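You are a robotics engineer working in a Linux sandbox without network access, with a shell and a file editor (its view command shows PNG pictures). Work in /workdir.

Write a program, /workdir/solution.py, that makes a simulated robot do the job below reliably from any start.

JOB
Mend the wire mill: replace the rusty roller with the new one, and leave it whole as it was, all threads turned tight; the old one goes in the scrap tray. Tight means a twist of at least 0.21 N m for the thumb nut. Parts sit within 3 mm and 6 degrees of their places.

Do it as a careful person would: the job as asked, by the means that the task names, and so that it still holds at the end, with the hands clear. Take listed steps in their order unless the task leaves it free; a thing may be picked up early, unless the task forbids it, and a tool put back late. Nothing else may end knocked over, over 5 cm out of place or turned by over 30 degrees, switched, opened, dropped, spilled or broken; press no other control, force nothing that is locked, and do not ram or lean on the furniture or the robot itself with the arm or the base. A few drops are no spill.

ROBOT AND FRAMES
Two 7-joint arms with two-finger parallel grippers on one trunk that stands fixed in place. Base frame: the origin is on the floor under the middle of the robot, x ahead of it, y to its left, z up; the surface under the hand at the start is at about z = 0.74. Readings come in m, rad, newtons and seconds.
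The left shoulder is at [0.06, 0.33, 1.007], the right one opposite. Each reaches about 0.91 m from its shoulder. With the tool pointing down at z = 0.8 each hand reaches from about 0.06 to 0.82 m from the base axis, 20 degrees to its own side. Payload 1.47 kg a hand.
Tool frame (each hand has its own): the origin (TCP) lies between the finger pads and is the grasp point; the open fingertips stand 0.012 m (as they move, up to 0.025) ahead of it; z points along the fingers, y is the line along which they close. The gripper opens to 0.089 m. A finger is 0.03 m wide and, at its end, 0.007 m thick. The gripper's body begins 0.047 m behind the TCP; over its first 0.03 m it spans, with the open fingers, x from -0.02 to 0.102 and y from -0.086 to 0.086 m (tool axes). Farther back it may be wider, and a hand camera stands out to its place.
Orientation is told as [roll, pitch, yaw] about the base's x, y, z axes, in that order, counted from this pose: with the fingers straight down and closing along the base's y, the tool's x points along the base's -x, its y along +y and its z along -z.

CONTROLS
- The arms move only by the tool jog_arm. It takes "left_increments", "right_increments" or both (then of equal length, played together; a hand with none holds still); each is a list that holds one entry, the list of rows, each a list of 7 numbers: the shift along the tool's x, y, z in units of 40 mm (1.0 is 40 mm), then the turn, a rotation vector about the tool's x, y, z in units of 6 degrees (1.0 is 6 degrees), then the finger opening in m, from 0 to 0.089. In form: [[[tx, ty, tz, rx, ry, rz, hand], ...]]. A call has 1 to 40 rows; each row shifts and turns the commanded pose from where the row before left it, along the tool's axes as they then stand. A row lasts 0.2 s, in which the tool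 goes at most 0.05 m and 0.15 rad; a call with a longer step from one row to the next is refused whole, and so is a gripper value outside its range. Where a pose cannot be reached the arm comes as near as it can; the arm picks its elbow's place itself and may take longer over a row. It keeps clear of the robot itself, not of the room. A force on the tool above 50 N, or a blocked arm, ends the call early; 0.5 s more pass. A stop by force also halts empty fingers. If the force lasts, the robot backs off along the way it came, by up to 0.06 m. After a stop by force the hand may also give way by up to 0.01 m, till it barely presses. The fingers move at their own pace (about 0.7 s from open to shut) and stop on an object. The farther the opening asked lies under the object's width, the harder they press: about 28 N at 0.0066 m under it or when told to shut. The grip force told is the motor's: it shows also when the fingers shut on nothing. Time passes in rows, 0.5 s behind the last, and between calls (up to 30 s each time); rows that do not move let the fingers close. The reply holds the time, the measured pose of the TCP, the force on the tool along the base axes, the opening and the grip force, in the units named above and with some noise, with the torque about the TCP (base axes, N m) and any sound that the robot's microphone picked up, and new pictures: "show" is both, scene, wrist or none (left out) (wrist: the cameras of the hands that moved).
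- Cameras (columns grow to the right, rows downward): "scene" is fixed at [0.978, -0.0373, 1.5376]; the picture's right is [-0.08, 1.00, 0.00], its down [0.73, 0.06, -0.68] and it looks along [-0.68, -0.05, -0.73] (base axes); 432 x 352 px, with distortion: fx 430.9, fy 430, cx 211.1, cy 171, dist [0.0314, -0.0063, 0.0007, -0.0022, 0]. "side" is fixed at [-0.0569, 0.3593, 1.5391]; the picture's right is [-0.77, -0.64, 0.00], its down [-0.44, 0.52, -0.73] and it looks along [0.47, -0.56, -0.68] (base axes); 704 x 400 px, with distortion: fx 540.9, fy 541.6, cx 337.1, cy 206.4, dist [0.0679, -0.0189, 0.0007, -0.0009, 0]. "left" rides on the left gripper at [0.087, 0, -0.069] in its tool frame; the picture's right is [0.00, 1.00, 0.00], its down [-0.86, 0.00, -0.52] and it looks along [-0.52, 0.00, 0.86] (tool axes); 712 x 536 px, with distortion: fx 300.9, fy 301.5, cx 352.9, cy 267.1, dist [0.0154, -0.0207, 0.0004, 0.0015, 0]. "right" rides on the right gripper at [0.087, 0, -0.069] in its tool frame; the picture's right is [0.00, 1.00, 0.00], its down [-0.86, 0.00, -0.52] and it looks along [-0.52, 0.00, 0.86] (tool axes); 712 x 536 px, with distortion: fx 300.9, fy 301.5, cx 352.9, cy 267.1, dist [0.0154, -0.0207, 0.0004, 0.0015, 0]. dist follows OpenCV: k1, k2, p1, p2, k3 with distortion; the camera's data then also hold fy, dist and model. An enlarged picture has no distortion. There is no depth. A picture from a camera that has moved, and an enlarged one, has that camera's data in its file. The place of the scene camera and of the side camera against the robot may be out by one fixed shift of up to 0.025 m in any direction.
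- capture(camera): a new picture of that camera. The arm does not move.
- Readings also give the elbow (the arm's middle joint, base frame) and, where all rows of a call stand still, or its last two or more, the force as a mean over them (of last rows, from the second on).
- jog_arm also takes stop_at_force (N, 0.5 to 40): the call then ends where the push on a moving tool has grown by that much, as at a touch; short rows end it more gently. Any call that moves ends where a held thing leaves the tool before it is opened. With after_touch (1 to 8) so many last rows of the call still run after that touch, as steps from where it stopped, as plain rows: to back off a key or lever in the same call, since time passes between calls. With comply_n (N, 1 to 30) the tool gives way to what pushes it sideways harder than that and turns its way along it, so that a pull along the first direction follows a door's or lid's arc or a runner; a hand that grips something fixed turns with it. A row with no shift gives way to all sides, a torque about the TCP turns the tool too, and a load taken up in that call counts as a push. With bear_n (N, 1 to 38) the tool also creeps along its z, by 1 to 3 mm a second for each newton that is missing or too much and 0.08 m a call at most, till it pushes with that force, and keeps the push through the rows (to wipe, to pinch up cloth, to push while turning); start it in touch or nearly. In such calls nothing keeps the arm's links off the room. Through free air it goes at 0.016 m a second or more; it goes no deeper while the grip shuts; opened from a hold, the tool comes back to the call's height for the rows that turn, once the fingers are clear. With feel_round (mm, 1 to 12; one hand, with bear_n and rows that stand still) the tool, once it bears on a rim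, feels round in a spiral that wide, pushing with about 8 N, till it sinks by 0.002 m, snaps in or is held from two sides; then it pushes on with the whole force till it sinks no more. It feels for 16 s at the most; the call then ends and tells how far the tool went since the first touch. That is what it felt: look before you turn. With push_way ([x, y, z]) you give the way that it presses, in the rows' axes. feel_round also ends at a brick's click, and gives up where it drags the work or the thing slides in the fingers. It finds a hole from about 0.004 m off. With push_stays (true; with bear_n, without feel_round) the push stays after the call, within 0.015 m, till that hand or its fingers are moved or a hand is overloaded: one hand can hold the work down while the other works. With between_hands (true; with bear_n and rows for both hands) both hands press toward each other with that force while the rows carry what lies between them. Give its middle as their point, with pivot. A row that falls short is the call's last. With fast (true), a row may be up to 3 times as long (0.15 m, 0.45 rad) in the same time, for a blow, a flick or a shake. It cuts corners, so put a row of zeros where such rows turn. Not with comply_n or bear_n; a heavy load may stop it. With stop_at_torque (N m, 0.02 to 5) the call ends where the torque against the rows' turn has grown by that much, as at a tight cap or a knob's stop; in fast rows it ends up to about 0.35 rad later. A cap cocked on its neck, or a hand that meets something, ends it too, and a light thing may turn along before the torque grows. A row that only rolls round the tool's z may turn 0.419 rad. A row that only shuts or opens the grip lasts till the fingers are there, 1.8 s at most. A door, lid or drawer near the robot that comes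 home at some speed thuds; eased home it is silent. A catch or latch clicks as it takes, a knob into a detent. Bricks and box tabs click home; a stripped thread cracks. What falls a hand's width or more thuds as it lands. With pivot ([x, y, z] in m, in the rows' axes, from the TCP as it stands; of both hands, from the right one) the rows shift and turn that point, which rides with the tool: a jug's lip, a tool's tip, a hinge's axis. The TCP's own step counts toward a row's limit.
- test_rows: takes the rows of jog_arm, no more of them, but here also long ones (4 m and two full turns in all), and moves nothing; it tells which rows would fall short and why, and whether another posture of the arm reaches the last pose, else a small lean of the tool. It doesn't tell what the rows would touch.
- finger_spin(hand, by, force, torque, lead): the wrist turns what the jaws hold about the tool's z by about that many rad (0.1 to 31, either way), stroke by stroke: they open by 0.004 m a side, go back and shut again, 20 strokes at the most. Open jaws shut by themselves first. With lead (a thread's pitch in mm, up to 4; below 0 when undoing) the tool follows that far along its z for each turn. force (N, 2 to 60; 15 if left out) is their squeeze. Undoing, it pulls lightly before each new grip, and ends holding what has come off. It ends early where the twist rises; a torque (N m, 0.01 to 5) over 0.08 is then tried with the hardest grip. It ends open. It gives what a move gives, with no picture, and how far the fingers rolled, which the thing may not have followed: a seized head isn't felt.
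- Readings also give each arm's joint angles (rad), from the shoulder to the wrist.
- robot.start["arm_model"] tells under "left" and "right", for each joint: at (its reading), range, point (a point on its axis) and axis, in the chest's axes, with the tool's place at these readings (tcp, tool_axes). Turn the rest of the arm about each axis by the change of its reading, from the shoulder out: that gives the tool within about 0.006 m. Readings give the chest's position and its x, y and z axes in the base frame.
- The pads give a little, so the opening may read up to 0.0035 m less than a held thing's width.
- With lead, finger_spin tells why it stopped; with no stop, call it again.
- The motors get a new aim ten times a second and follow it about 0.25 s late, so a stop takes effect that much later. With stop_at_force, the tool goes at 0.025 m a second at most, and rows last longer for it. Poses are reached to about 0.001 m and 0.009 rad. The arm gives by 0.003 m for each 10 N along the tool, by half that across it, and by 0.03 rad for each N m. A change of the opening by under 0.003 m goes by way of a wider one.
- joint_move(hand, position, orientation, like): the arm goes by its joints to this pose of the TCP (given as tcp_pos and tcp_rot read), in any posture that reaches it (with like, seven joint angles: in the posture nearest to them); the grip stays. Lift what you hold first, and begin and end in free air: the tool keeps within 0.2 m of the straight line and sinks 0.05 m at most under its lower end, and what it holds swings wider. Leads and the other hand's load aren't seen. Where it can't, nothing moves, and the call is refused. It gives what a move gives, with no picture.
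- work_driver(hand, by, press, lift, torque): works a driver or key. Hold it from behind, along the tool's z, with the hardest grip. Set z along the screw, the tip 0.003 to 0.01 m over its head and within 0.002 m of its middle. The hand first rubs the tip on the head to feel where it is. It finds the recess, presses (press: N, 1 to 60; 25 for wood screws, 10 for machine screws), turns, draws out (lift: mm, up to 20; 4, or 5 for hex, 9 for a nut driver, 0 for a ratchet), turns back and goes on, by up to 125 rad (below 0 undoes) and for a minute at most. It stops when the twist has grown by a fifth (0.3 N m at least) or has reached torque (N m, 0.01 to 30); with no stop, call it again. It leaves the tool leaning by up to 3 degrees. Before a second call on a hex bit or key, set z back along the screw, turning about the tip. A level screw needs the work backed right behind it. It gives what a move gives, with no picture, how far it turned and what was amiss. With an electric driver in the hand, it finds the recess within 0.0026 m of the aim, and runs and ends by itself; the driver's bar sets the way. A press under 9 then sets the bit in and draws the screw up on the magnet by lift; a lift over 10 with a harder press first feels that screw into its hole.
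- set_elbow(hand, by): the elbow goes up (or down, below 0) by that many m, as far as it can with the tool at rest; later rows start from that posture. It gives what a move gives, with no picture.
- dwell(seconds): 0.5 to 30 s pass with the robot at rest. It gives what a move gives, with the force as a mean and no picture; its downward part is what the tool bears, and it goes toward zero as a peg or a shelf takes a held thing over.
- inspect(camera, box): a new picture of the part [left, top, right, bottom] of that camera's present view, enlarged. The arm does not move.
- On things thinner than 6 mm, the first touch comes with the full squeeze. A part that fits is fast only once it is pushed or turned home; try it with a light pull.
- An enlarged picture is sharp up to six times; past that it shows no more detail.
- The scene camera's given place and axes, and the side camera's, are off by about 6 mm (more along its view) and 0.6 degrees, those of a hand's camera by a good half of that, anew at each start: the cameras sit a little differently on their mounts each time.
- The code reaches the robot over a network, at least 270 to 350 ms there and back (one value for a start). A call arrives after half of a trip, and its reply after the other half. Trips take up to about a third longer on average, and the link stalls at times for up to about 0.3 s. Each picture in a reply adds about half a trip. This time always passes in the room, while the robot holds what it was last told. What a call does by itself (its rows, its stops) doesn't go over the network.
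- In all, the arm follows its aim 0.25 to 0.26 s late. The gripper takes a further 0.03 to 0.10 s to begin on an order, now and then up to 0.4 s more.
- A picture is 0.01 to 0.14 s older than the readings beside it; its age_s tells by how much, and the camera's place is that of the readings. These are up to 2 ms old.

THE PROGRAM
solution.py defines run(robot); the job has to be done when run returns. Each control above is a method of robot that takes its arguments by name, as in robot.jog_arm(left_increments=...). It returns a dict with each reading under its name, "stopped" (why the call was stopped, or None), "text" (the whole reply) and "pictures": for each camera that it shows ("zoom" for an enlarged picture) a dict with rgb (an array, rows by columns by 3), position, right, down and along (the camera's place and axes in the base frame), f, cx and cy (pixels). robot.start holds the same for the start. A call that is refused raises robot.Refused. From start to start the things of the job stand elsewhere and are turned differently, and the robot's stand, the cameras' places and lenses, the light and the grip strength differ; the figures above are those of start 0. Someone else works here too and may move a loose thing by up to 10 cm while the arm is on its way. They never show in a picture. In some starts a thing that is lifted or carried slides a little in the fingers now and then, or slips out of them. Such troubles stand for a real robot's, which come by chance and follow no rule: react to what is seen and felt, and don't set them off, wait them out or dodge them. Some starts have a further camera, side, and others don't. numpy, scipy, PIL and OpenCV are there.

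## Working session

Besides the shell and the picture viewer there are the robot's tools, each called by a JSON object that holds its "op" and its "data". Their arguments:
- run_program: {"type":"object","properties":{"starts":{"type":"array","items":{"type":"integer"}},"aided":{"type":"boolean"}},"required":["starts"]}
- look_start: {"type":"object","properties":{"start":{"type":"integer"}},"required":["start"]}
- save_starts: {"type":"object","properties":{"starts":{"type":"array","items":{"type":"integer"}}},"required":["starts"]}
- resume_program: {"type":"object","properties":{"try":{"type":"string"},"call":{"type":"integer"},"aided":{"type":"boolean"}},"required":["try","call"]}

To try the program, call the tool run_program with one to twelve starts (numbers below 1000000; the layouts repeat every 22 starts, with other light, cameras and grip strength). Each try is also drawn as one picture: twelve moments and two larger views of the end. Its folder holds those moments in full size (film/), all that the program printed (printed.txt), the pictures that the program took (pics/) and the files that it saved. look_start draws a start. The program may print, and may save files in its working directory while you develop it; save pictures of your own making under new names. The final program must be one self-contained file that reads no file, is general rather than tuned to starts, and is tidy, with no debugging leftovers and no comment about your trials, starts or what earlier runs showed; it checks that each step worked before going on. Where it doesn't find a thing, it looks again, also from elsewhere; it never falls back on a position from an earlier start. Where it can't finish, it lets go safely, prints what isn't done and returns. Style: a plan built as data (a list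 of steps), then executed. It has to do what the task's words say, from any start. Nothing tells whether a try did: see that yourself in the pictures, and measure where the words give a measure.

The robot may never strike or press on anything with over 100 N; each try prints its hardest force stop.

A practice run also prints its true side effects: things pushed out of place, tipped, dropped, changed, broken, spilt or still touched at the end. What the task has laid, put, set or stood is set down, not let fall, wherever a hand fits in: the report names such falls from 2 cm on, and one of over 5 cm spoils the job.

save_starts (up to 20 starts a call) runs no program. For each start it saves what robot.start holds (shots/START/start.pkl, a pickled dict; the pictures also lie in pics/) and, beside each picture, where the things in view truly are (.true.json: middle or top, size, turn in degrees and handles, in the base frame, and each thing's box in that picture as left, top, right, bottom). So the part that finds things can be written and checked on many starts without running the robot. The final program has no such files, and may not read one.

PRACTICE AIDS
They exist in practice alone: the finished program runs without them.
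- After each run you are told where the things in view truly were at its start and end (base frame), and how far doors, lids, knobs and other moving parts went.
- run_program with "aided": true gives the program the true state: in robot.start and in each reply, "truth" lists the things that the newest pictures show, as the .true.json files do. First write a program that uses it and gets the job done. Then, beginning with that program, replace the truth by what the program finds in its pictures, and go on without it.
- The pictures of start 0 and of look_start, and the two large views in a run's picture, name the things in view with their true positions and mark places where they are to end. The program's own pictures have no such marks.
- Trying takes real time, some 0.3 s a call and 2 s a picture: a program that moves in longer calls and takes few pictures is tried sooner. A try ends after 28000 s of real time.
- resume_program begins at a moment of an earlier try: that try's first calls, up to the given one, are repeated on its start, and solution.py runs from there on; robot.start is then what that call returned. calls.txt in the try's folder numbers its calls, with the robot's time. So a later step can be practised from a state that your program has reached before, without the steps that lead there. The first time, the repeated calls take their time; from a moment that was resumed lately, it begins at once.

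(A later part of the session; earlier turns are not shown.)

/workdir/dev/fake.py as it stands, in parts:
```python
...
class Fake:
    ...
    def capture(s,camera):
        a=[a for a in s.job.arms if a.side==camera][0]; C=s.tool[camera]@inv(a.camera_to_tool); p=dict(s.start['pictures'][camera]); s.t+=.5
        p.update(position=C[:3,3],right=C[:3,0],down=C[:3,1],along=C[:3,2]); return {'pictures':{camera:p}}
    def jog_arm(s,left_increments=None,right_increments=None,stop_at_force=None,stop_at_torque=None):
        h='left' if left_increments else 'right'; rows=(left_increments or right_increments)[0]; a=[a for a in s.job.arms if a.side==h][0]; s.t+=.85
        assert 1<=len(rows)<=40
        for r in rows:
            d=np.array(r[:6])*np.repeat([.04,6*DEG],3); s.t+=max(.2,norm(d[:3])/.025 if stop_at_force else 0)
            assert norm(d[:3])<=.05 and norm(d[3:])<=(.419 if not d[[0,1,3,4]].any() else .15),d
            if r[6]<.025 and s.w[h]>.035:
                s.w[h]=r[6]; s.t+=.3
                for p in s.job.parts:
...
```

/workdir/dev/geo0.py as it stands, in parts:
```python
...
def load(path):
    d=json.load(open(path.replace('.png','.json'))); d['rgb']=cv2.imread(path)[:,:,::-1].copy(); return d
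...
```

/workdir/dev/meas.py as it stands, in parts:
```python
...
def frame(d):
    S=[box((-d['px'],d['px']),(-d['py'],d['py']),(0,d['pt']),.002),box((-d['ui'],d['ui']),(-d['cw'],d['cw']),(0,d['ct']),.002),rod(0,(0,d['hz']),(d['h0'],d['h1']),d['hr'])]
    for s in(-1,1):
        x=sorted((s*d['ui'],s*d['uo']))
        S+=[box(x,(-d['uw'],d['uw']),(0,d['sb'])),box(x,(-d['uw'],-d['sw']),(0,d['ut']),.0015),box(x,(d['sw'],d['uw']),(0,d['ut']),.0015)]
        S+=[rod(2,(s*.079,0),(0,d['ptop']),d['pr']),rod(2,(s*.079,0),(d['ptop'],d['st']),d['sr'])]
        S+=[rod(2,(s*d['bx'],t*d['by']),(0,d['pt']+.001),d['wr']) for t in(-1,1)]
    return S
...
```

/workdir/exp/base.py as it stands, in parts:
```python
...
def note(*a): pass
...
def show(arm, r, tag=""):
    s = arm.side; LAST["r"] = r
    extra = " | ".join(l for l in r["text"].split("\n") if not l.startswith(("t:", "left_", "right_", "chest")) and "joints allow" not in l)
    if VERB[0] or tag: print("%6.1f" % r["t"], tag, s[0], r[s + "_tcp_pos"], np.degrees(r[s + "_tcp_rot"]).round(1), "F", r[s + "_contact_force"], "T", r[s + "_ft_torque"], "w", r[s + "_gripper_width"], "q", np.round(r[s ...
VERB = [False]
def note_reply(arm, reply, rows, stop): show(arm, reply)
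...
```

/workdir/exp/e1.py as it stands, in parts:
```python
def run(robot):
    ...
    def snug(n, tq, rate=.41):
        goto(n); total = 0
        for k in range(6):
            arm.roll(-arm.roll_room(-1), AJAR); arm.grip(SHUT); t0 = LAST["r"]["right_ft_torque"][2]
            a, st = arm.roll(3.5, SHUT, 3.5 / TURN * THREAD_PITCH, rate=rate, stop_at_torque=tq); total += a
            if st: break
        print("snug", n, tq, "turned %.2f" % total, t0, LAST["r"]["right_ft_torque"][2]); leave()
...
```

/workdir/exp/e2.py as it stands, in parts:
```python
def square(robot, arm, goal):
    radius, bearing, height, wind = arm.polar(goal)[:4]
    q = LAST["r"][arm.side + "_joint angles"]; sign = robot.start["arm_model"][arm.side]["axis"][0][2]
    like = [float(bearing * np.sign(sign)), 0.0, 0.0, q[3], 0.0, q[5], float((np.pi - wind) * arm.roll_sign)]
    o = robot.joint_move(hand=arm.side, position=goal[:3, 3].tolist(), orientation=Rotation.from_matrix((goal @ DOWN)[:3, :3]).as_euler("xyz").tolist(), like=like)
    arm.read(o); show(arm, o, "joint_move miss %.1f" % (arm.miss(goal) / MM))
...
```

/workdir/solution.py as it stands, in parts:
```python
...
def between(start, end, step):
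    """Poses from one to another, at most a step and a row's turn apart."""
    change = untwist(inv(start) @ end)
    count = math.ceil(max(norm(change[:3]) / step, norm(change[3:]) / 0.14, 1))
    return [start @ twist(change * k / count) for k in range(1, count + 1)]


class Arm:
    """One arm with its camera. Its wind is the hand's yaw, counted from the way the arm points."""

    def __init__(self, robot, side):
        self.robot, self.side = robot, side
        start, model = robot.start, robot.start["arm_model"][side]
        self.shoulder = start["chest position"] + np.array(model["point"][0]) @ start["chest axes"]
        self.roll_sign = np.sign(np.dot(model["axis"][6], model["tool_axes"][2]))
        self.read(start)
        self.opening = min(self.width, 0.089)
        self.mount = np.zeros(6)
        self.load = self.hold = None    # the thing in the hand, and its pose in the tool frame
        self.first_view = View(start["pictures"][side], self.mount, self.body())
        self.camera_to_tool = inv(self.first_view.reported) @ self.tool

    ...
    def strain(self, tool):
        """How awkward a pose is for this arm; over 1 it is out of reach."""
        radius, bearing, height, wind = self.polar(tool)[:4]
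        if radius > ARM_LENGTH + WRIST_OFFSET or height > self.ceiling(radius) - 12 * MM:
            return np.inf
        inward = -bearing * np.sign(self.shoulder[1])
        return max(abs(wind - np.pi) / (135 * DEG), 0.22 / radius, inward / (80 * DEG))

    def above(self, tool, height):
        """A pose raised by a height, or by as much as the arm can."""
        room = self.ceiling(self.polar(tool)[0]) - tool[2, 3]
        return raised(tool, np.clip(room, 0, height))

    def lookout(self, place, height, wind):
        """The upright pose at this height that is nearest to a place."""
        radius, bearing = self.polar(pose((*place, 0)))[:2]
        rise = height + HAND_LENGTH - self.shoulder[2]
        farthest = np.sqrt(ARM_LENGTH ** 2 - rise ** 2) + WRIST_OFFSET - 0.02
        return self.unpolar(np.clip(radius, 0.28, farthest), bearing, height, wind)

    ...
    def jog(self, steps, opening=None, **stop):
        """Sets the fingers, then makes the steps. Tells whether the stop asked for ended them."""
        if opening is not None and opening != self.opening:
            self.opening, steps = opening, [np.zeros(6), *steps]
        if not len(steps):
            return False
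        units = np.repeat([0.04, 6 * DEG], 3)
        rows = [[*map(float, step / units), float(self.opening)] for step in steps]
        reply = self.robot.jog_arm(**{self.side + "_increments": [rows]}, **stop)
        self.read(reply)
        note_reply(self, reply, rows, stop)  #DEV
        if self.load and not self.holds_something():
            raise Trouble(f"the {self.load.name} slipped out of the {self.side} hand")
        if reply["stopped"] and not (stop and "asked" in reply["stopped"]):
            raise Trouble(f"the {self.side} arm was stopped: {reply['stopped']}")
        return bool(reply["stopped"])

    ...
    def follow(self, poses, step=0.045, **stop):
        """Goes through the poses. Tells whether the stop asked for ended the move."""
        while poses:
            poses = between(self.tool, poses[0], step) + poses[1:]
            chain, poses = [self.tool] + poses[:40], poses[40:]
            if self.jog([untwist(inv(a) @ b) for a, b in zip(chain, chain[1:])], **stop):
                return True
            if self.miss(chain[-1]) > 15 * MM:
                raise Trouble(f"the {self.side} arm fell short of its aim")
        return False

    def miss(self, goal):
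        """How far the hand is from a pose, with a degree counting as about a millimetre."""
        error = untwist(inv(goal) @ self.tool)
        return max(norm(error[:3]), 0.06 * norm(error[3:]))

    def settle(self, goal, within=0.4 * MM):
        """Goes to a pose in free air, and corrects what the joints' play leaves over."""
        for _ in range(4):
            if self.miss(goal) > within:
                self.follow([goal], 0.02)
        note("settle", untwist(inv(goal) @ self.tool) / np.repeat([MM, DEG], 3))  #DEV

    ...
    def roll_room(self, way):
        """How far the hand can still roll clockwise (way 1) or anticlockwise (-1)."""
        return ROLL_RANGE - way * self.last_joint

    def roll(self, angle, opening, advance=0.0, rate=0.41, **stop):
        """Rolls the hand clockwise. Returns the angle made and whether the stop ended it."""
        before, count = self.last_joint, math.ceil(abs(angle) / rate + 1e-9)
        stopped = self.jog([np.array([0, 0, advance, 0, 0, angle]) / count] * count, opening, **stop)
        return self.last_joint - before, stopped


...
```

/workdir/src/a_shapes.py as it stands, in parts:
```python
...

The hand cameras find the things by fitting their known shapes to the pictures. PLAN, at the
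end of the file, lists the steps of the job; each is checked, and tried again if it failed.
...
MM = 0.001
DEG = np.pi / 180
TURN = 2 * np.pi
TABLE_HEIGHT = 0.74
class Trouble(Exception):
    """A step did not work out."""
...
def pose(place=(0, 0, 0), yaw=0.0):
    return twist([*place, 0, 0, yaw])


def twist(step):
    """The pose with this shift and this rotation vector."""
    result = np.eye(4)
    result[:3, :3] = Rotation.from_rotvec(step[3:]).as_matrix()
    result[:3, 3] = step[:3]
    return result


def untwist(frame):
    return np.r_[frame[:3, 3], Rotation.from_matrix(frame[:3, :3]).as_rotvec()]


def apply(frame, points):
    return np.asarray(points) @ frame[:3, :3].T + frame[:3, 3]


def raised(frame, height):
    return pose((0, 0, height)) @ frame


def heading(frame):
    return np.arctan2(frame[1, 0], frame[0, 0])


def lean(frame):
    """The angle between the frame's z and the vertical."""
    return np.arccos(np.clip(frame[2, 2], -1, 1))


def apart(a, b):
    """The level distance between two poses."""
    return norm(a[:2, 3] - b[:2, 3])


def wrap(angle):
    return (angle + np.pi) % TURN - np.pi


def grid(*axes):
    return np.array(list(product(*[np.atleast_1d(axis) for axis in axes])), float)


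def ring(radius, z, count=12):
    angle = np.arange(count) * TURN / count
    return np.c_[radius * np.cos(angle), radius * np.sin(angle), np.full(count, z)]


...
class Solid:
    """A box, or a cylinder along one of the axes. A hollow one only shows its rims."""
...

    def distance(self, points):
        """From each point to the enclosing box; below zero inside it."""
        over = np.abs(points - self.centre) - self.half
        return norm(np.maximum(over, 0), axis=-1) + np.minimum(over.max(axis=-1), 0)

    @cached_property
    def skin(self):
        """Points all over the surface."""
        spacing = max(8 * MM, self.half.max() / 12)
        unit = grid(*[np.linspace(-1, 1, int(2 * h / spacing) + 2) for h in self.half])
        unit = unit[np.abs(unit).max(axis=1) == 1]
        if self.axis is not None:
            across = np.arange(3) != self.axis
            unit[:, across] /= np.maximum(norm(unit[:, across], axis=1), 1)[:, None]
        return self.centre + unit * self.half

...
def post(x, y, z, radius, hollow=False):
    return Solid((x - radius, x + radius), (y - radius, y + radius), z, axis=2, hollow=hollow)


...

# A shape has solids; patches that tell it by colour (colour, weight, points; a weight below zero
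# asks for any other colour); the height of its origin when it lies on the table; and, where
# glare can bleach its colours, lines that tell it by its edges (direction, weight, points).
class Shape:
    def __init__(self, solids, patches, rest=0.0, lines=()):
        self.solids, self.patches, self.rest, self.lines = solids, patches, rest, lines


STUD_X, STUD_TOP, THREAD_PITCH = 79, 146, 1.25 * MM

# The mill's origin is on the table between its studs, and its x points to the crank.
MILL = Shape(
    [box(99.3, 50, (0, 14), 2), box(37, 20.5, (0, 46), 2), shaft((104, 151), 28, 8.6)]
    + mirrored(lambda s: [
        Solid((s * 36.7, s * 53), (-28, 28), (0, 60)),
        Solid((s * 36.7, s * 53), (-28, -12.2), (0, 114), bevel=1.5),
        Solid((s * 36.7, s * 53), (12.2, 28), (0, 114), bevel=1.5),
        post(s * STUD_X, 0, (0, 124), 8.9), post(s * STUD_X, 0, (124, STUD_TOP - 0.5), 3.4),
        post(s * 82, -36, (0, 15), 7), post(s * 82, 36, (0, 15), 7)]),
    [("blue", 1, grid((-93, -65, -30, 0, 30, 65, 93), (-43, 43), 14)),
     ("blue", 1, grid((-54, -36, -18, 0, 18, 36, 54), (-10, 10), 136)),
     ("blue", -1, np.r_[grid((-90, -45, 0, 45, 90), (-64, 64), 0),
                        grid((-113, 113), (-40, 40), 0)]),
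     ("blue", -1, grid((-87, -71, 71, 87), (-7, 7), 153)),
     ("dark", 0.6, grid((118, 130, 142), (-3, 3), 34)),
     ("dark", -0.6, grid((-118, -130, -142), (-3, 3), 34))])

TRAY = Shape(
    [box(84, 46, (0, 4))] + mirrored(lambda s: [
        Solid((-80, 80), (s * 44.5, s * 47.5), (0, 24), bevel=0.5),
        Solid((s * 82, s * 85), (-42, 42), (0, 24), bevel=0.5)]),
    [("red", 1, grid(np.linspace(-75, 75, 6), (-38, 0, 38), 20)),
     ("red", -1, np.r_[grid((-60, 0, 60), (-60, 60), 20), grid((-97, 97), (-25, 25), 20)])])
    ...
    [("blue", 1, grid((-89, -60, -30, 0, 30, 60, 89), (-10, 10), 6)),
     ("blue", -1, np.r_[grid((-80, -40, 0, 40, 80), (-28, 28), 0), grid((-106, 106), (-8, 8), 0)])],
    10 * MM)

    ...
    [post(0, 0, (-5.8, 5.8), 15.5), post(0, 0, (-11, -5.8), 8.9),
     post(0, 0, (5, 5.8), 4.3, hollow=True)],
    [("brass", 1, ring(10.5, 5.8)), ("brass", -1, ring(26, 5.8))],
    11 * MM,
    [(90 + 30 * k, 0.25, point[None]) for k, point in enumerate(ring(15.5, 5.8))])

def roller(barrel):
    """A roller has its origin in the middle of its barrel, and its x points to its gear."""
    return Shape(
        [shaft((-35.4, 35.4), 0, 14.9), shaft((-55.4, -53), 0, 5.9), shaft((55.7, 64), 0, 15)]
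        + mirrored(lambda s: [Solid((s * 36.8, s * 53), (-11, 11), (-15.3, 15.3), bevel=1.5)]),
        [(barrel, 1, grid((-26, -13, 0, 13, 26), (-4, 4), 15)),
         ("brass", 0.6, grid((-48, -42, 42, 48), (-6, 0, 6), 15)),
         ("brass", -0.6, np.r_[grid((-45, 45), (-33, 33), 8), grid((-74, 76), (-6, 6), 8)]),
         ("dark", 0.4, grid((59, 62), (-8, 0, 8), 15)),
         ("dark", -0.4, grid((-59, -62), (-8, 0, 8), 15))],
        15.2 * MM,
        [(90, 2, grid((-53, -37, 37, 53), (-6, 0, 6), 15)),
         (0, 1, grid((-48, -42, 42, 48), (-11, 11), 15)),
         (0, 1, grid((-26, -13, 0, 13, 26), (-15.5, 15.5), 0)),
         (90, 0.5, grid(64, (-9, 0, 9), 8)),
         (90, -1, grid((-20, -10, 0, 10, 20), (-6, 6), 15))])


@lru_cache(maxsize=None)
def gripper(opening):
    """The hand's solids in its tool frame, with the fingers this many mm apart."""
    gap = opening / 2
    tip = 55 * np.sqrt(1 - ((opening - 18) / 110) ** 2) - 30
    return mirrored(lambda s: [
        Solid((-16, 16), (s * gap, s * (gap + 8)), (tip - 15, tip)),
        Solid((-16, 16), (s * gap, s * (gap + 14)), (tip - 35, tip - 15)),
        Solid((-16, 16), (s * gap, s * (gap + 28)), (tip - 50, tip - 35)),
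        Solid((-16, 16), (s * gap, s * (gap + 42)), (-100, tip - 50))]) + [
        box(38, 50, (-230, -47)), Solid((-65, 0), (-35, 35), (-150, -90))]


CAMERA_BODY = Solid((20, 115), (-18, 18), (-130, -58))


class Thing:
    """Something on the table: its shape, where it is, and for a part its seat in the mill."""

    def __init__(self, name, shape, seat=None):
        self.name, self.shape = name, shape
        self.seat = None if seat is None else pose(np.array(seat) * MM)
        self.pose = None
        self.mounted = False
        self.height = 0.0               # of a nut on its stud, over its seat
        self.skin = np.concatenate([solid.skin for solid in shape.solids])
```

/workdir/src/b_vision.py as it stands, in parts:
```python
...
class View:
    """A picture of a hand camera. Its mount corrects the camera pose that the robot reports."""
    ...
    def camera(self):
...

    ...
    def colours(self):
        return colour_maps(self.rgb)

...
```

{"op": "run_program", "data": {"starts": [33]}}

```text
start 33: the program ran to its end; ended at 197 s after 56 calls; force stops 0; side effects: none; picture: runs/019_start33/film.png
truly, at the start (base frame, m): new roller middle [0.494, 0.245, 0.755], turned -139.0 degrees; grooved roller middle [0.668, 0.138, 0.846], turned -45.0 degrees; mill bridge middle [0.665, 0.141, 0.869], turned -45.0 degrees; thumb nut middle [0.609, 0.197, 0.885], turned -45.0 degrees; thumb nut middle [0.721, 0.086, 0.885], turned -45.0 degrees; rusty roller middle [0.668, 0.138, 0.815], turned -45.0 degrees; scrap top [0.728, -0.113, 0.744], turned -45.0 degrees
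truly, at the end (base frame, m): new roller middle [0.494, 0.245, 0.755], turned -139.0 degrees; grooved roller middle [0.668, 0.138, 0.846], turned -45.0 degrees; mill bridge middle [0.665, 0.141, 0.869], turned -45.0 degrees; thumb nut middle [0.609, 0.197, 0.885], turned -45.0 degrees; thumb nut middle [0.721, 0.086, 0.885], turned -45.0 degrees; rusty roller middle [0.668, 0.138, 0.815], turned -45.0 degrees; scrap top [0.728, -0.113, 0.744], turned -45.0 degrees
4   0.56  0.38  0.65]
 [-0.02  0.68  0.44 -0.59 -0.2  -0.06 -0.37 -0.26  0.74 -0.27  0.03  0.37 -0.58 -0.56  0.12  0.01 -0.46  0.39 -0.38  0.55 -0.27  0.31 -0.38  0.74]
 [ 0.35 -0.03 -0.08  0.09 -0.04 -0.35 -0.13  0.11  0.32 -0.04 -0.15  0.02 -0.08  0.27  0.15  0.29  0.35  0.1   0.03  0.45 -0.03  0.42  0.33  0.17]
 [ 0.01  0.01  0.03  0.05 -0.   -0.02 -0.05  0.03 -0.21 -0.    0.   -0.   -0.05  0.14 -0.02  0.    0.15 -0.04  0.01 -0.23 -0.01 -0.12  0.13 -0.11]]
  93.9 before l [0.7028, 0.4153, 1.0401] [   0.    -0.1 -177.5] F [0.6, -0.4, -0.3] T [-0.04, -0.01, -0.02] w 0.0888 q [-0.21  0.74  0.17  0.78 -0.11  1.64 -0.05] ez 1.1878 
  95.2 joint_move miss 0.3 l [0.7028, 0.4153, 1.0398] [   0.    -0.1 -177.4] F [0.4, 0.0, -0.6] T [-0.01, -0.01, 0.0] w 0.0888 q [-0.15  0.73  0.04  0.78 -0.03  1.63 -0.08] ez 1.1897 
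   0.0 start r [0.386, -0.067, 1.1469] [0. 0. 0.] F [-0.5, -0.1, -1.4] T [-0.02, 0.0, 0.0] w 0.0891 q [ 0.6  -0.17  0.07  1.7   0.01  1.6  -2.47] ez 1.303 
 102.8 joint_move miss 0.4 r [0.3319, -0.4571, 1.0997] [  0.   -0.2 155. ] F [0.4, 0.3, 1.0] T [-0.03, -0.01, 0.03] w 0.0887 q [-0.42 -0.59 -0.01  2.19 -0.01  1.54  0.01] ez 1.2803 
 162.2 before r [0.4699, -0.1424, 1.0396] [   0.1    0.2 -167. ] F [-0.4, 0.5, 0.1] T [-0.01, -0.04, 0.02] w 0.0887 q [-0.39 -0.14  0.77  1.94  0.1   1.3   0.12] ez 1.3032 
 163.3 elbow r [0.4704, -0.1422, 1.0397] [   0.1    0.2 -167. ] F [0.5, -0.1, -1.0] T [0.0, -0.01, 0.0] w 0.0887 q [-0.39 -0.14  0.78  1.94  0.1   1.3   0.12] ez 1.3032 right hand out of reach, approached as far as the arm can: row 1
[[ 0.62  0.31  0.6   0.39  0.6   0.36  0.55  0.3   0.34  0.56  0.61  0.42  0.66  0.33  0.55  0.45  0.51  0.43  0.34  0.41  0.65  0.57  0.55  0.48]
 [ 0.56 -0.61  0.5  -0.34  0.45 -0.43  0.25 -0.62 -0.52  0.32  0.6  -0.21  0.85 -0.56  0.3  -0.14  0.19 -0.22 -0.56 -0.25  0.81  0.46  0.25 -0.01]
 [ 0.25  0.26  0.53  0.4   0.11  0.22  0.15  0.16  0.36  0.48  0.72  0.46  0.36  0.35  0.57  0.77  0.99  0.72  0.5   0.45  0.65  0.85  0.24  0.09]
 [-0.13  0.15 -0.25  0.14 -0.05  0.09 -0.04  0.09  0.18 -0.14 -0.39  0.09 -0.27  0.19 -0.16  0.1  -0.17  0.16  0.26  0.11 -0.46 -0.34 -0.06  0.  ]]
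 192.1 before r [0.5337, -0.3608, 1.0398] [ 0.2 -0.1 77.3] F [-0.3, 0.0, 0.5] T [0.02, -0.01, -0.02] w 0.0887 q [-0.15 -0.01  0.09  1.85  0.    1.31  1.73] ez 1.3035 
 193.4 joint_move miss 0.2 r [0.5336, -0.3608, 1.04] [ 0.2  0.  77.3] F [0.1, -0.4, 0.3] T [0.02, -0.02, 0.01] w 0.0887 q [-0.15 -0.01  0.09  1.85  0.    1.31  1.73] ez 1.3035
```

```bash
cd /workdir && grep -h -E "put in (True|False)|on stud" runs/01[56]_*/log.txt | cut -c1-100 | awk '{$1="";$2="";print}' | head -50; awk '/===== put back the bridge/,/===== screw on the crank/' runs/016_start24/log.txt | grep -E "jog|hold" | sed -E 's/ q \[.*ez [0-9.]+//' | cut -c1-170 | sed -n '8,24p'
```

```text
  put in True [-0.075 0.073 0.133 -0.078 0.163 0.175]
  put in True [ 0.19 0.143 -0.403 0.222 0.086 -0.025]
  put in True [ 0.323 0.243 -0.378 -0.07 -0.074 -0.156]
  put in True [ -0.305 0. -12.784 0.231 -0.111 0.023]
  put in True [ 0.815 0.155 -28.917 -0. 0. -0.161]
  put in True [-0.332 0.038 0.529 -0.121 0.058 -0.015]
  put in True [ 0.091 0.083 0.723 -0.141 -0.236 0.109]
  put in True [ 0.542 -0.392 -0.303 0.012 -0.127 0.026]
  on stud [ 0.546 0.91 -7.284 0.182 -0.286 0.231]
  on stud [-0.24 0.776 -7.043 -0.264 -0.097 -0.052]
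  put in True [ -0.187 -0.862 -44.834 -0.214 0.023 0.069]
  put in True [ -0.127 -0.271 -16.348 -0.186 0.19 0.144]
  put in True [ -0.333 -0.746 -47.545 -0.025 0.517 -0.056]
  put in True [ -0.381 0.148 -46.75 -0.044 -0.324 0.11 ]
  put in True [-0.005 0.033 -0.661 0.147 0.391 -0.1 ]
  put in True [-0.148 -0.458 0.525 -0.088 -0.407 -0.077]
  put in True [-0.262 -0.362 -0.526 -0.066 0.207 0.031]
  put in True [-0.343 0.164 -0.18 -0.165 0.314 -0.062]
  put in False [ 1.123 0.529 1.035 -0.077 -0.472 0.191]
  put in False [-0.051 0.343 1.255 -0.093 -0.541 -0.092]
  put in False [ 0.257 0.074 0.344 -0.059 0.023 -0.015]
  put in True [ 0.176 1.299 0.953 -0.084 -0.275 0.095]
  put in False [ 0.597 -0.179 -0.152 -0.277 -0.015 0.054]
  put in False [ 0.764 -0.219 -0.044 -0.118 0.021 0.039]
  put in False [ 0.719 -0.337 -0.015 -0.175 -0.009 0.067]
  put in False [ 0.204 0.651 -0.08 -0.125 0.264 0.038]
  put in False [ 1.229 0.902 -0.334 -0.032 0.084 0.122]
  put in False [ 1.494 0.733 -0.001 -0.194 0.294 0.057]
  put in False [ 1.008 -0.028 -0.272 0.205 0.252 0.114]
  put in True [-0.371 0.08 0.481 0.104 0.094 0.003]
  put in True [-0.086 0.147 0.109 0.038 0.044 0.094]
  put in True [ 0.281 0.588 -0.324 0.05 -0.081 0.028]
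  on stud [ 0.346 -0.197 -7.718 -0.261 0.159 -0.072]
  on stud [ 0.083 0.187 -7.244 -0.302 0.05 -0.081]
  put in True [-0.503 0.701 0.01 -0.045 0.131 0.038]
  put in True [ 0.111 0.656 0.632 -0.065 -0.355 0.053]
  put in True [ 0.373 -0.033 -0.028 -0.116 0.012 0.023]
  on stud [-1.296 0.775 -8.848 -0.246 -0.275 -0.067]
  on stud [-1.371 1.406 -7.315 -0.188 0.039 -0.078]
  on stud [-0.563 0.918 -7.326 0.073 -0.168 0.023]
  put in True [ 0.117 0.63 -0.024 -0.003 -0.231 0.132]
  put in True [-0.417 0.188 -0.448 -0.101 0.066 -0.078]
  put in True [ 0.403 0.06 -0.121 -0.029 0.086 -0.29 ]
  put in False [ 0.362 0.146 0.028 -0.526 -0.198 -0.11 ]
  put in False [-0.22 -0.097 0.246 -0.01 -0.495 0.029]
  put in False [ 0.005 0.31 0.022 -0.188 -0.257 0.093]
  put in True [ 0.166 -0.61 -0.161 -0.015 -0.311 0.044]
  put in False [ 0.393 1.024 -0.25 -0.064 -0.048 0.05 ]
  put in False [ 0.116 0.344 -0.428 0.038 -0.067 0.041]
  put in False [ 0.401 -0.057 -0.48 0.206 0.004 -0.056]
 507.5 #226     jog r 1  [0.3795, -0.1404, 0.7666] [  -0.1    0.  -135.1] F [0.0, 0.6, -0.3] Tz 0.0 w 0.0483 0.1 
 508.9 #227     jog r 1  [0.3796, -0.1405, 0.7666] [   0.     0.  -135.1] F [0.3, -0.1, 0.5] Tz 0.02 w 0.032 27.9 
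 510.4 #228     jog r 3  [0.3799, -0.1403, 0.8072] [  -0.1   -0.1 -135. ] F [0.1, 0.9, -5.4] Tz 0.02 w 0.032 28.6 
 514.5 #229     jog r 13  [0.5199, -0.3216, 0.9291] [  0.1  -0.2 -90.5] F [-0.6, -0.3, -6.1] Tz 0.01 w 0.032 27.1 
 514.5 #230 hold bridge 0.91 [ 0.688 -0.114 17.122 -2.471  0.031 -0.061]
 516.5 #231     jog r 1  [0.5195, -0.3206, 0.9164] [ -2.3   0.3 -89.6] F [0.2, -0.1, -4.6] Tz -0.02 w 0.032 27.7 
 517.5 #232     jog r 1  [0.5193, -0.3205, 0.9155] [ -2.7  -0.2 -90. ] F [0.6, -0.1, -6.0] Tz 0.0 w 0.032 27.8 
 518.6 #233     jog r 1  [0.5219, -0.321, 0.9158] [ -2.4   0.2 -90. ] F [0.3, 0.4, -5.8] Tz -0.03 w 0.032 28.6 
 519.7 #234     jog r 1  [0.52, -0.3214, 0.9169] [ -2.4   0.2 -90. ] F [0.1, 0.4, -4.7] Tz 0.0 w 0.032 28.1 
 520.7 #235     jog r 1  [0.5212, -0.3203, 0.9121] [ -2.7  -0.2 -90. ] F [-0.4, 0.1, -4.4] Tz 0.0 w 0.032 28.2 
 521.8 #236     jog r 1  [0.5201, -0.3213, 0.9121] [ -2.7  -0.2 -90.1] F [0.6, 0.4, -5.6] Tz 0.01 w 0.032 28.1 
 522.8 #237     jog r 1  [0.5212, -0.3221, 0.9123] [ -2.4   0.2 -90. ] F [0.2, -0.4, -5.5] Tz 0.02 w 0.032 27.6 
 523.8 #238     jog r 1  [0.5202, -0.3206, 0.9124] [ -2.   -0.1 -90.1] F [-0.8, 0.6, -5.8] Tz 0.0 w 0.032 27.6 
 525.5 #239     jog r 4 {'stop_at_force': 14} [0.5211, -0.3217, 0.9042] [ -2.5   0.2 -90. ] F [-0.1, -0.2, -5.4] Tz 0.0 w 0.032 28.1 
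 527.5 #240     jog r 6 {'stop_at_force': 14} [0.5201, -0.3209, 0.8898] [ -2.8  -0.3 -90.1] F [1.1, 0.3, -6.1] Tz -0.05 w 0.032 28.0 
 529.4 #241     jog r 4 {'stop_at_force': 14} [0.5213, -0.3207, 0.8879] [ -2.5  -0.1 -90.1] F [-0.2, 0.0, -2.6] Tz -0.01 w 0.032 28.6 stopped in row 4 (right hand): the f
 530.6 #242     jog r 1  [0.521, -0.3202, 0.8877] [ -2.5  -0.1 -90.1] F [-0.1, -0.3, 0.6] Tz -0.02 w 0.0407 0.0 
```

```bash
cd /workdir && ls v | head -80 | tr '\n' ' '
```

```text
a.png fake1.txt m.png m0.png m12.png m16.png m20.png m4.png m8.png o0.png o1.png o1.txt o10.png o11.png o12.png o2.png o2.txt o3.png o4.png o5.png o6.png o7.png o8.png o9.png plan.png q.png 
```

View /workdir/v/plan.png

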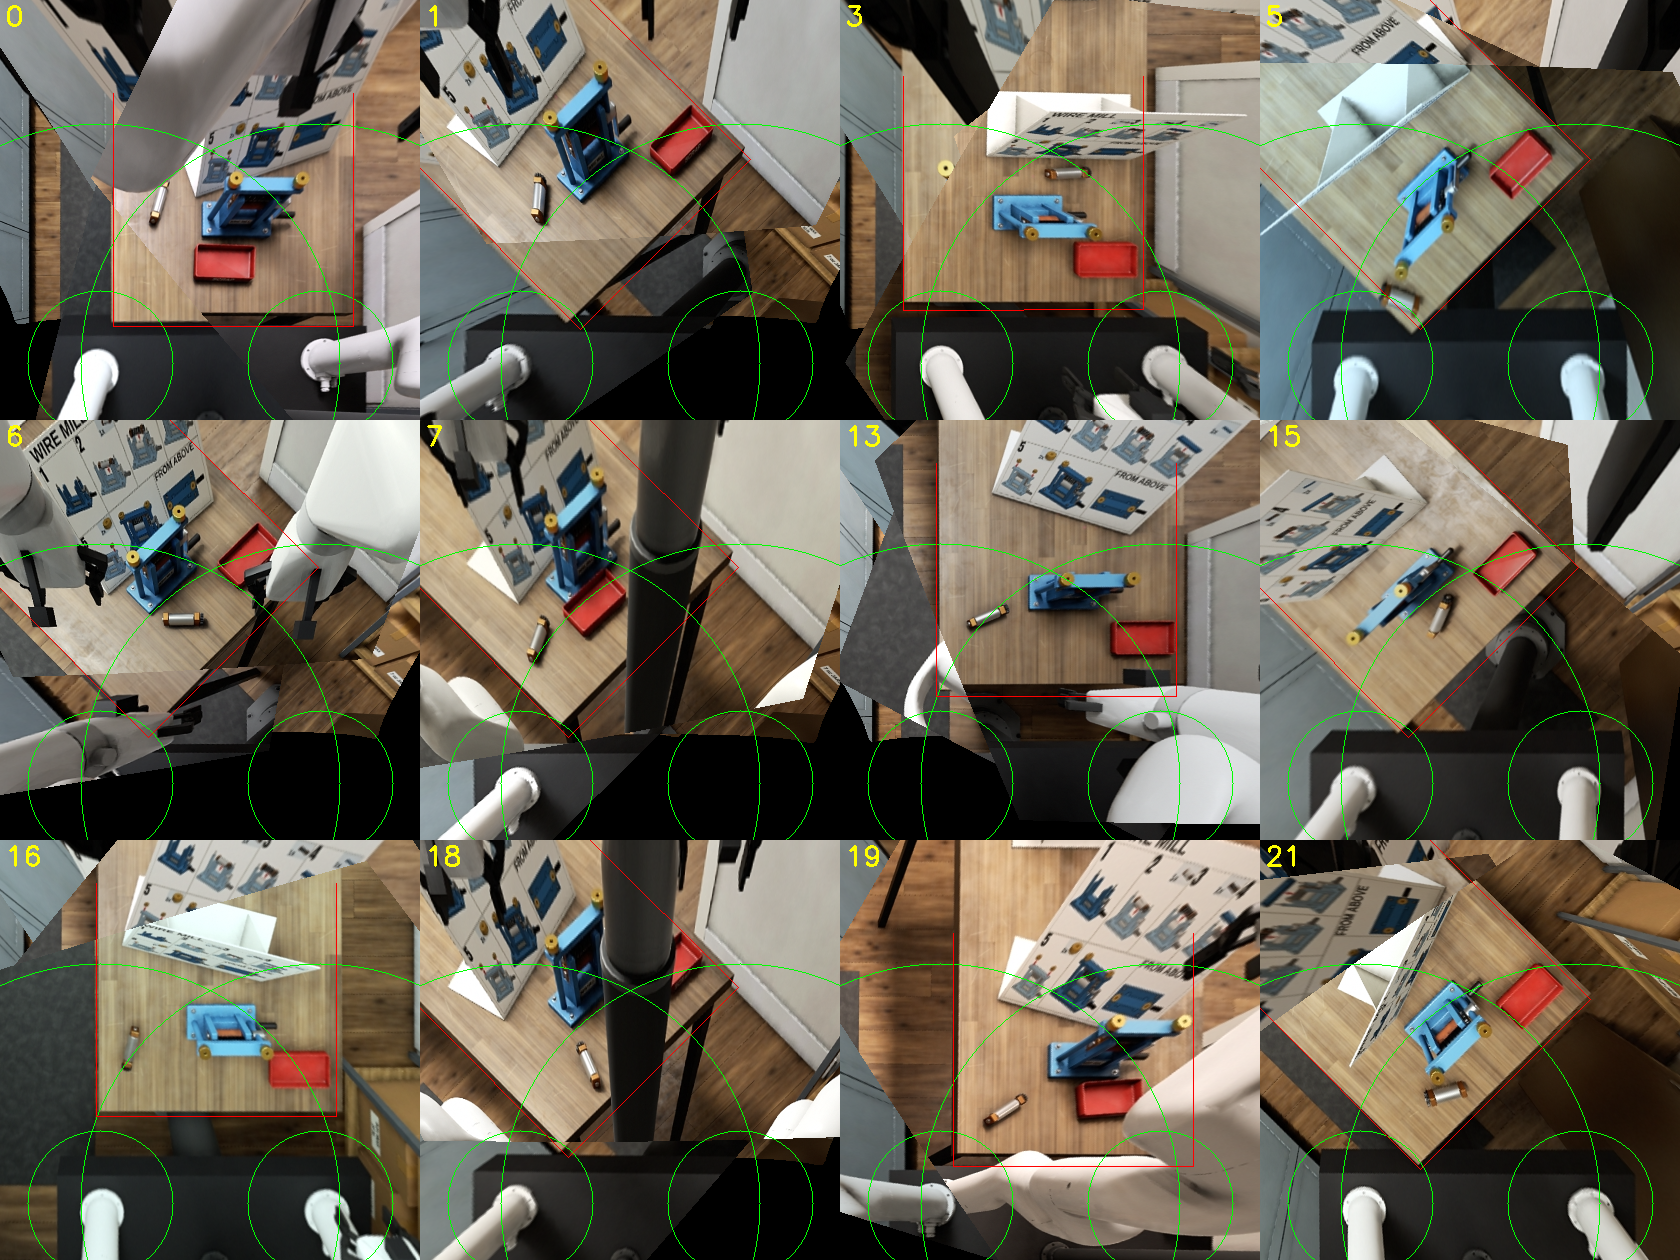

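```bash
cd /workdir && python3 - <<'EOF'
import cv2,glob
fs=sorted(glob.glob('runs/016_start24/pics/*.png')); print(len(fs),fs[:8])
ims=[cv2.imread(f) for f in fs if 'right' in f][:5]
import numpy as np
cv2.imwrite('v/a.png',np.hstack(ims[2:4]))
EOF
```

```text
36 ['runs/016_start24/pics/000_left.png', 'runs/016_start24/pics/000_right.png', 'runs/016_start24/pics/000_scene.png', 'runs/016_start24/pics/000_side.png', 'runs/016_start24/pics/004_right.png', 'runs/016_start24/pics/007_right.png', 'runs/016_start24/pics/009_right.png', 'runs/016_start24/pics/012_right.png']
```

View /workdir/v/a.png

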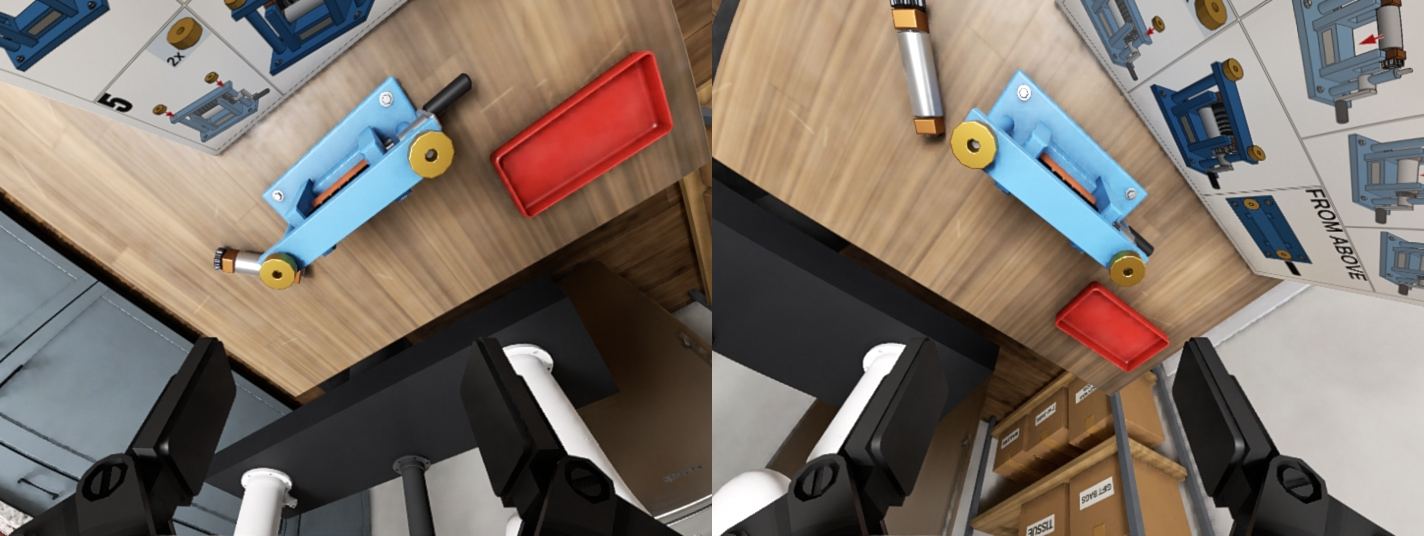

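```bash
cd /workdir && cp -r src src_v1 && python3 - <<'EOF'
import re
p='src/a_shapes.py'; s=open(p).read()
def rep(a,b):
    global s
    assert s.count(a)==1,(a,s.count(a)); s=s.replace(a,b)
rep('''def twist(step):''','''def tilt(roll=0.0, pitch=0.0):
    return twist([0, 0, 0, roll, pitch, 0])


def twist(step):''')
rep('''def heading(frame):''','''def spun(frame, angle):
    """A pose turned about the vertical through its own origin."""
    return pose(frame[:3, 3], angle) @ pose(-frame[:3, 3]) @ frame


def heading(frame):''')
rep('''def lean(frame):''','''def roll_of(frame):
    return np.arctan2(frame[2, 1], frame[2, 2])


def lean(frame):''')
rep('''    def distance(self, points):
        """From each point to the enclosing box; below zero inside it."""
        over = np.abs(points - self.centre) - self.half
        return norm(np.maximum(over, 0), axis=-1) + np.minimum(over.max(axis=-1), 0)

''','')
rep("spacing = max(8 * MM, self.half.max() / 12)","spacing = max(7 * MM, self.half.max() / 12)")
a=s.index("# A shape has solids;"); b=s.index("STUD_X, STUD_TOP")
s=s[:a]+'''class Shape:
    """Solids, and what tells them in a picture.

    Patches are (colour, weight, points); a weight below zero asks for any other colour. Lines are
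    (direction, weight, points), and help where glare bleaches the colours. Rolls are the angles
    about its x in which the shape can lie on the table.
    """

    def __init__(self, solids, patches, lines=(), rolls=(0,)):
        self.solids, self.patches, self.lines = solids, patches, lines
        self.rolls = np.array(rolls) * DEG
        self.skin = np.concatenate([solid.skin for solid in solids])
        self.rest = -self.skin[:, 2].min()

    def resting(self, frame, level=TABLE_HEIGHT):
        """A pose let down till the shape touches a level surface."""
        return raised(frame, level - apply(frame, self.skin)[:, 2].min())

    def lying(self, frame):
        """The nearest pose in which the shape lies still on the table."""
        roll = self.rolls[np.abs(wrap(self.rolls - roll_of(frame))).argmin()]
        return self.resting(pose(frame[:3, 3], heading(frame)) @ tilt(roll))

    def usual(self, frame):
        """A shape that has no lie upside down is the same after half a roll."""
        return frame @ tilt(np.pi) if frame[2, 2] < 0 and self.rolls.max() < 3 else frame


'''+s[b:]
rep('''grid((-106, 106), (-8, 8), 0)])],
    10 * MM)''','''grid((-106, 106), (-8, 8), 0)])],
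    rolls=(0, 180, 90, -90))''')
rep('''     post(0, 0, (5, 5.8), 4.3, hollow=True)],''','''     post(0, 0, (5, 5.8), 4.3, hollow=True), post(0, 0, (-11, -10.2), 4.3, hollow=True)],''')
rep('''    11 * MM,
    [(90 + 30 * k, 0.25, point[None]) for k, point in enumerate(ring(15.5, 5.8))])''','''    [(90 + 30 * k, 0.25, point[None]) for k, point in enumerate(ring(15.5, 5.8))],
    rolls=(0, 180, 90))''')
rep("        15.2 * MM,\n","")
rep('''(90, -1, grid((-20, -10, 0, 10, 20), (-6, 6), 15))])''','''(90, -1, grid((-20, -10, 0, 10, 20), (-6, 6), 15))],
        rolls=(0, 80, -80))''')
a=s.index("CAMERA_BODY = ")
s=s[:a]+'''@lru_cache(maxsize=None)
def hand_skin(opening):
    """Points on the hand, its camera and its wrist, and on the fingers when they grip."""
    solids = gripper(round(opening / MM)) + [
        Solid((-16, 16), (-22, 22), (15, 24.6)), Solid((20, 115), (-18, 18), (-130, -58)),
        post(0, 0, (-300, -205), 115)]
    return np.concatenate([solid.skin for solid in solids])


class Thing:
    """Something on the table: its shape, where it is, and for a part its seat in the mill."""

    def __init__(self, name, shape, seat=None):
        self.name, self.shape = name, shape
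        self.seat = None if seat is None else pose(np.array(seat) * MM)
        self.pose = None
        self.mounted = False
        self.fell_at = None             # where it left the fingers, till it is laid down again
        self.height = 0.0               # of a nut on its stud, over its seat


class Terrain:
    """How high the things stand, as a map of the space in front of the robot."""

    CELL, CORNER, CELLS = 2 * MM, np.array([0.0, -0.9]), (600, 900)

    def __init__(self, things):
        self.maps = {0: np.full(self.CELLS[::-1], TABLE_HEIGHT, np.float32)}
        skins = [apply(thing.pose, solid.skin) for thing in things for solid in thing.shape.solids]
        for skin in sorted(skins, key=lambda skin: skin[:, 2].max()):
            cv2.fillConvexPoly(self.maps[0], cv2.convexHull(self.cells(skin)), skin[:, 2].max())

    def cells(self, points):
        cells = np.rint((points[:, :2] - self.CORNER) / self.CELL).astype(np.int32)
        return np.clip(cells, 0, np.array(self.CELLS, np.int32) - 1)

    def heights(self, points, margin=0.0):
        """The height of the highest thing within a margin round each point."""
        reach = round(margin / self.CELL)
        if reach not in self.maps:
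            disc = cv2.getStructuringElement(cv2.MORPH_ELLIPSE, (2 * reach + 1,) * 2)
            self.maps[reach] = cv2.dilate(self.maps[0], disc)
        x, y = self.cells(points).T
        return self.maps[reach][y, x]

    def headroom(self, frame, skin, margin, floor=TABLE_HEIGHT):
        """How far a body can sink from a pose, keeping a margin on all sides."""
        points = apply(frame, skin)
        return (points[:, 2] - np.maximum(self.heights(points, margin), floor)).min()
'''
open(p,'w').write(s)
EOF
cat > src/c_arm.py <<'EOF'


# ------------------------------------------------------------------ arms

DOWN = np.diag([-1.0, 1.0, -1.0, 1.0])
ARM_LENGTH = 0.6483                     # from the shoulder to the wrist
HAND_LENGTH, WRIST_OFFSET = 0.247, 0.076
ROLL_RANGE = 2.6                        # of the last joint, either way
OPEN, AJAR, SHUT = 0.048, 0.041, 0.02


def between(start, end, step):
    """Poses from one to another, at most a step and a row's turn apart."""
    change = untwist(inv(start) @ end)
    count = math.ceil(max(norm(change[:3]) / step, norm(change[3:]) / 0.14, 1))
    turns = [twist([0, 0, 0, *change[3:] * k / count]) for k in range(1, count + 1)]
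    return [start @ pose(change[:3] * k / count) @ turn for k, turn in enumerate(turns, 1)]


class Arm:
    """One arm with its camera. Its wind is the hand's yaw, counted from the way the arm points."""

    def __init__(self, robot, side):
        self.robot, self.side = robot, side
        start, model = robot.start, robot.start["arm_model"][side]
        self.shoulder = start["chest position"] + np.array(model["point"][0]) @ start["chest axes"]
        self.pan_sign = np.sign(model["axis"][0][2])
        self.roll_sign = np.sign(np.dot(model["axis"][6], model["tool_axes"][2]))
        self.read(start)
        self.opening = min(self.width, 0.089)
        self.mount = np.zeros(6)
        self.load = self.hold = None    # the thing in the hand, and its pose in the tool frame
        self.first_view = View(start["pictures"][side], self.mount, self.body())
        self.camera_to_tool = inv(self.first_view.reported) @ self.tool

    def read(self, reply):
        self.tool = np.eye(4)
        self.tool[:3, :3] = Rotation.from_euler("xyz", reply[self.side + "_tcp_rot"]).as_matrix()
        self.tool[:3, 3] = reply[self.side + "_tcp_pos"]
        self.tool = self.tool @ DOWN
        self.width = reply[self.side + "_gripper_width"]
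        self.torque = reply[self.side + "_ft_torque"][2]
        self.joints = reply[self.side + "_joint angles"]
        self.last_joint = self.joints[6] * self.roll_sign

    def body(self):
        return self.tool, gripper(round(self.width / MM))

    def skin(self):
        """Points on the hand and its load, in the tool frame."""
        if self.load:
            return np.r_[hand_skin(AJAR), apply(self.hold, self.load.shape.skin)]
        return hand_skin(max(self.opening, OPEN))

    def look(self):
        picture = self.robot.capture(camera=self.side)["pictures"][self.side]
        view = View(picture, self.mount, None)
        self.tool = view.reported @ self.camera_to_tool
        view.hand = self.body()
        return view

    def holds_something(self):
        return self.opening <= SHUT < self.width - 3 * MM

    # -- reach

    def polar(self, tool):
        """Radius, bearing, height and wind of a tool pose."""
        x, y = tool[:2, 3] - self.shoulder[:2]
        bearing = math.atan2(y, x)
        wind = (heading(tool @ DOWN) - bearing) % TURN
        return np.array([math.hypot(x, y), bearing, tool[2, 3], wind])

    def unpolar(self, radius, bearing, height, wind, *slant):
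        place = self.shoulder[:2] + radius * np.array([np.cos(bearing), np.sin(bearing)])
        level = pose((*place, height), bearing + wind)
        return (level @ twist([0, 0, 0, *slant]) if slant else level) @ DOWN

    def wrist(self, tool):
        """Where the wrist is for a tool pose, as seen from the shoulder."""
        axis = tool[:3, 2]
        behind = tool[:3, 3] - HAND_LENGTH * axis - self.shoulder
        across = behind - (behind @ axis) * axis
        return behind - WRIST_OFFSET * across / norm(across)

    def headway(self, tool):
        """How much higher than a pose the hand can get."""
        x, y, z = self.wrist(tool)
        return math.sqrt(max(ARM_LENGTH ** 2 - x * x - y * y, 0)) - z

    def strain(self, tool):
        """How awkward a pose is for this arm; over 1 it is out of reach."""
        wrist = self.wrist(tool)
        if norm(wrist) > ARM_LENGTH - 2 * MM:
            return np.inf
        _, bearing, _, wind = self.polar(tool)
        inward = -bearing * np.sign(self.shoulder[1])
        return max(abs(wind - np.pi) / (135 * DEG), inward / (80 * DEG),
                   0.15 / norm(wrist[:2]), (norm(wrist) - 0.45) / 0.22)

    def above(self, tool, height):
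        """A pose raised by a height, or by as much as the arm can."""
        return raised(tool, np.clip(self.headway(tool), 0, height))

    def behind(self, tool, distance):
        """A pose drawn back along the fingers by a distance, or by as much as the arm can."""
        return tool @ pose((0, 0, -np.clip(self.headway(tool), 0, distance)))

    def lookout(self, place, height, wind):
        """The upright pose at this height that is nearest to a place."""
        radius, bearing = self.polar(pose((*place, 0)))[:2]
        rise = height + HAND_LENGTH - self.shoulder[2]
        farthest = np.sqrt(ARM_LENGTH ** 2 - rise ** 2) + WRIST_OFFSET - 0.02
        return self.unpolar(np.clip(radius, 0.28, farthest), bearing, height, wind)

    def rest(self):
        return self.unpolar(0.3, 25 * DEG * np.sign(self.shoulder[1]), 1.1, np.pi)

    def routes(self, goal):
        """Yields rows of poses that lead to a goal. They differ in where the hand turns."""
        start, end = [np.r_[self.polar(tool), untwist(spun(tool, -heading(tool @ DOWN)) @ DOWN)[3:]]
                      for tool in (self.tool, goal)]
        start[3] += TURN * round((np.pi - self.last_joint - start[3]) / TURN)
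        inner = np.r_[0.4, (start[1:3] + end[1:3]) / 2]
        turn_at = [[np.r_[place[:3], start[3:]], np.r_[place[:3], end[3:]]]
                   for place in (start, end, inner)]
        for corners in [[start, end]] + [[start, *turn, end] for turn in turn_at]:
            points = [start]
            for a, b in zip(corners, corners[1:]):
                change = b - a
                length = np.hypot(change[0], change[1] * max(a[0], b[0]))
                angle = np.hypot(change[1] + change[3], norm(change[4:]))
                count = math.ceil(max(length / 0.025, angle / 0.13, np.abs(change).max()))
                points += list(np.linspace(a, b, count + 1)[1:])
            yield [self.unpolar(*point) for point in points]

    # -- moves

    def swing(self, goal):
        """Goes to an upright pose by the joints, and ends with the elbow squarely over the arm."""
        _, bearing, _, wind = self.polar(goal)
        like = [bearing * self.pan_sign, 0, 0, self.joints[3], 0, self.joints[5],
                (np.pi - wind) * self.roll_sign]
        orientation = Rotation.from_matrix((goal @ DOWN)[:3, :3]).as_euler("xyz")
        reply = self.robot.joint_move(hand=self.side, position=goal[:3, 3].tolist(),
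                                      orientation=orientation.tolist(), like=[*map(float, like)])
        self.read(reply)
        note_reply(self, reply, [], "swing")  #DEV

    def jog(self, steps, opening=None, **stop):
        """Sets the fingers, then makes the steps. Tells whether the stop asked for ended them."""
        if opening is not None and opening != self.opening:
            self.opening, steps = opening, [np.zeros(6), *steps]
        if not len(steps):
            return False
        units = np.repeat([0.04, 6 * DEG], 3)
        rows = [[*map(float, step / units), float(self.opening)] for step in steps]
        reply = self.robot.jog_arm(**{self.side + "_increments": [rows]}, **stop)
        self.read(reply)
        note_reply(self, reply, rows, stop)  #DEV
        if self.load and not self.holds_something():
            raise Trouble(f"the {self.load.name} slipped out of the {self.side} hand")
        if reply["stopped"] and not (stop and "asked" in reply["stopped"]):
            raise Trouble(f"the {self.side} arm was stopped: {reply['stopped']}")
        return bool(reply["stopped"])

    def grip(self, opening):
        self.jog([], opening)

    def follow(self, poses, step=0.035, **stop):
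        """Goes through the poses. Tells whether the stop asked for ended the move."""
        poses = poses[:1] + [p for a, b in zip(poses, poses[1:]) for p in between(a, b, step)]
        while poses:
            poses = between(self.tool, poses[0], step) + poses[1:]
            chain, poses = [self.tool] + poses[:40], poses[40:]
            if self.jog([untwist(inv(a) @ b) for a, b in zip(chain, chain[1:])], **stop):
                return True
            if self.miss(chain[-1]) > 15 * MM:
                raise Trouble(f"the {self.side} arm fell short of its aim")
        return False

    def miss(self, goal):
        """How far the hand is from a pose, with a degree counting as about a millimetre."""
        error = untwist(inv(goal) @ self.tool)
        return max(norm(error[:3]), 0.06 * norm(error[3:]))

    def settle(self, goal, within=0.5 * MM):
        """Goes to a pose in free air, and corrects what the joints' play leaves over."""
        for _ in range(4):
            if self.miss(goal) > within:
                self.follow([goal], 0.02)
        note("settle", untwist(inv(goal) @ self.tool) / np.repeat([MM, DEG], 3))  #DEV

    def feel(self, goal, force, step=5 * MM):
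        """Moves slowly to a pose. Tells whether something held the hand back on the way."""
        return self.follow([goal], step, stop_at_force=force) or self.miss(goal) > 3 * MM

    def roll_room(self, way):
        """How far the hand can still roll clockwise (way 1) or anticlockwise (-1)."""
        return ROLL_RANGE - way * self.last_joint

    def roll(self, angle, opening, advance=0.0, rate=0.41, **stop):
        """Rolls the hand clockwise. Returns the angle made and whether the stop ended it."""
        before, count = self.last_joint, math.ceil(abs(angle) / rate + 1e-9)
        steps = [np.array([0, 0, advance, 0, 0, angle]) / count] * count
        stopped = self.jog(steps, opening, **stop)
        return self.last_joint - before, stopped
EOF
```

```text
(no output)
```

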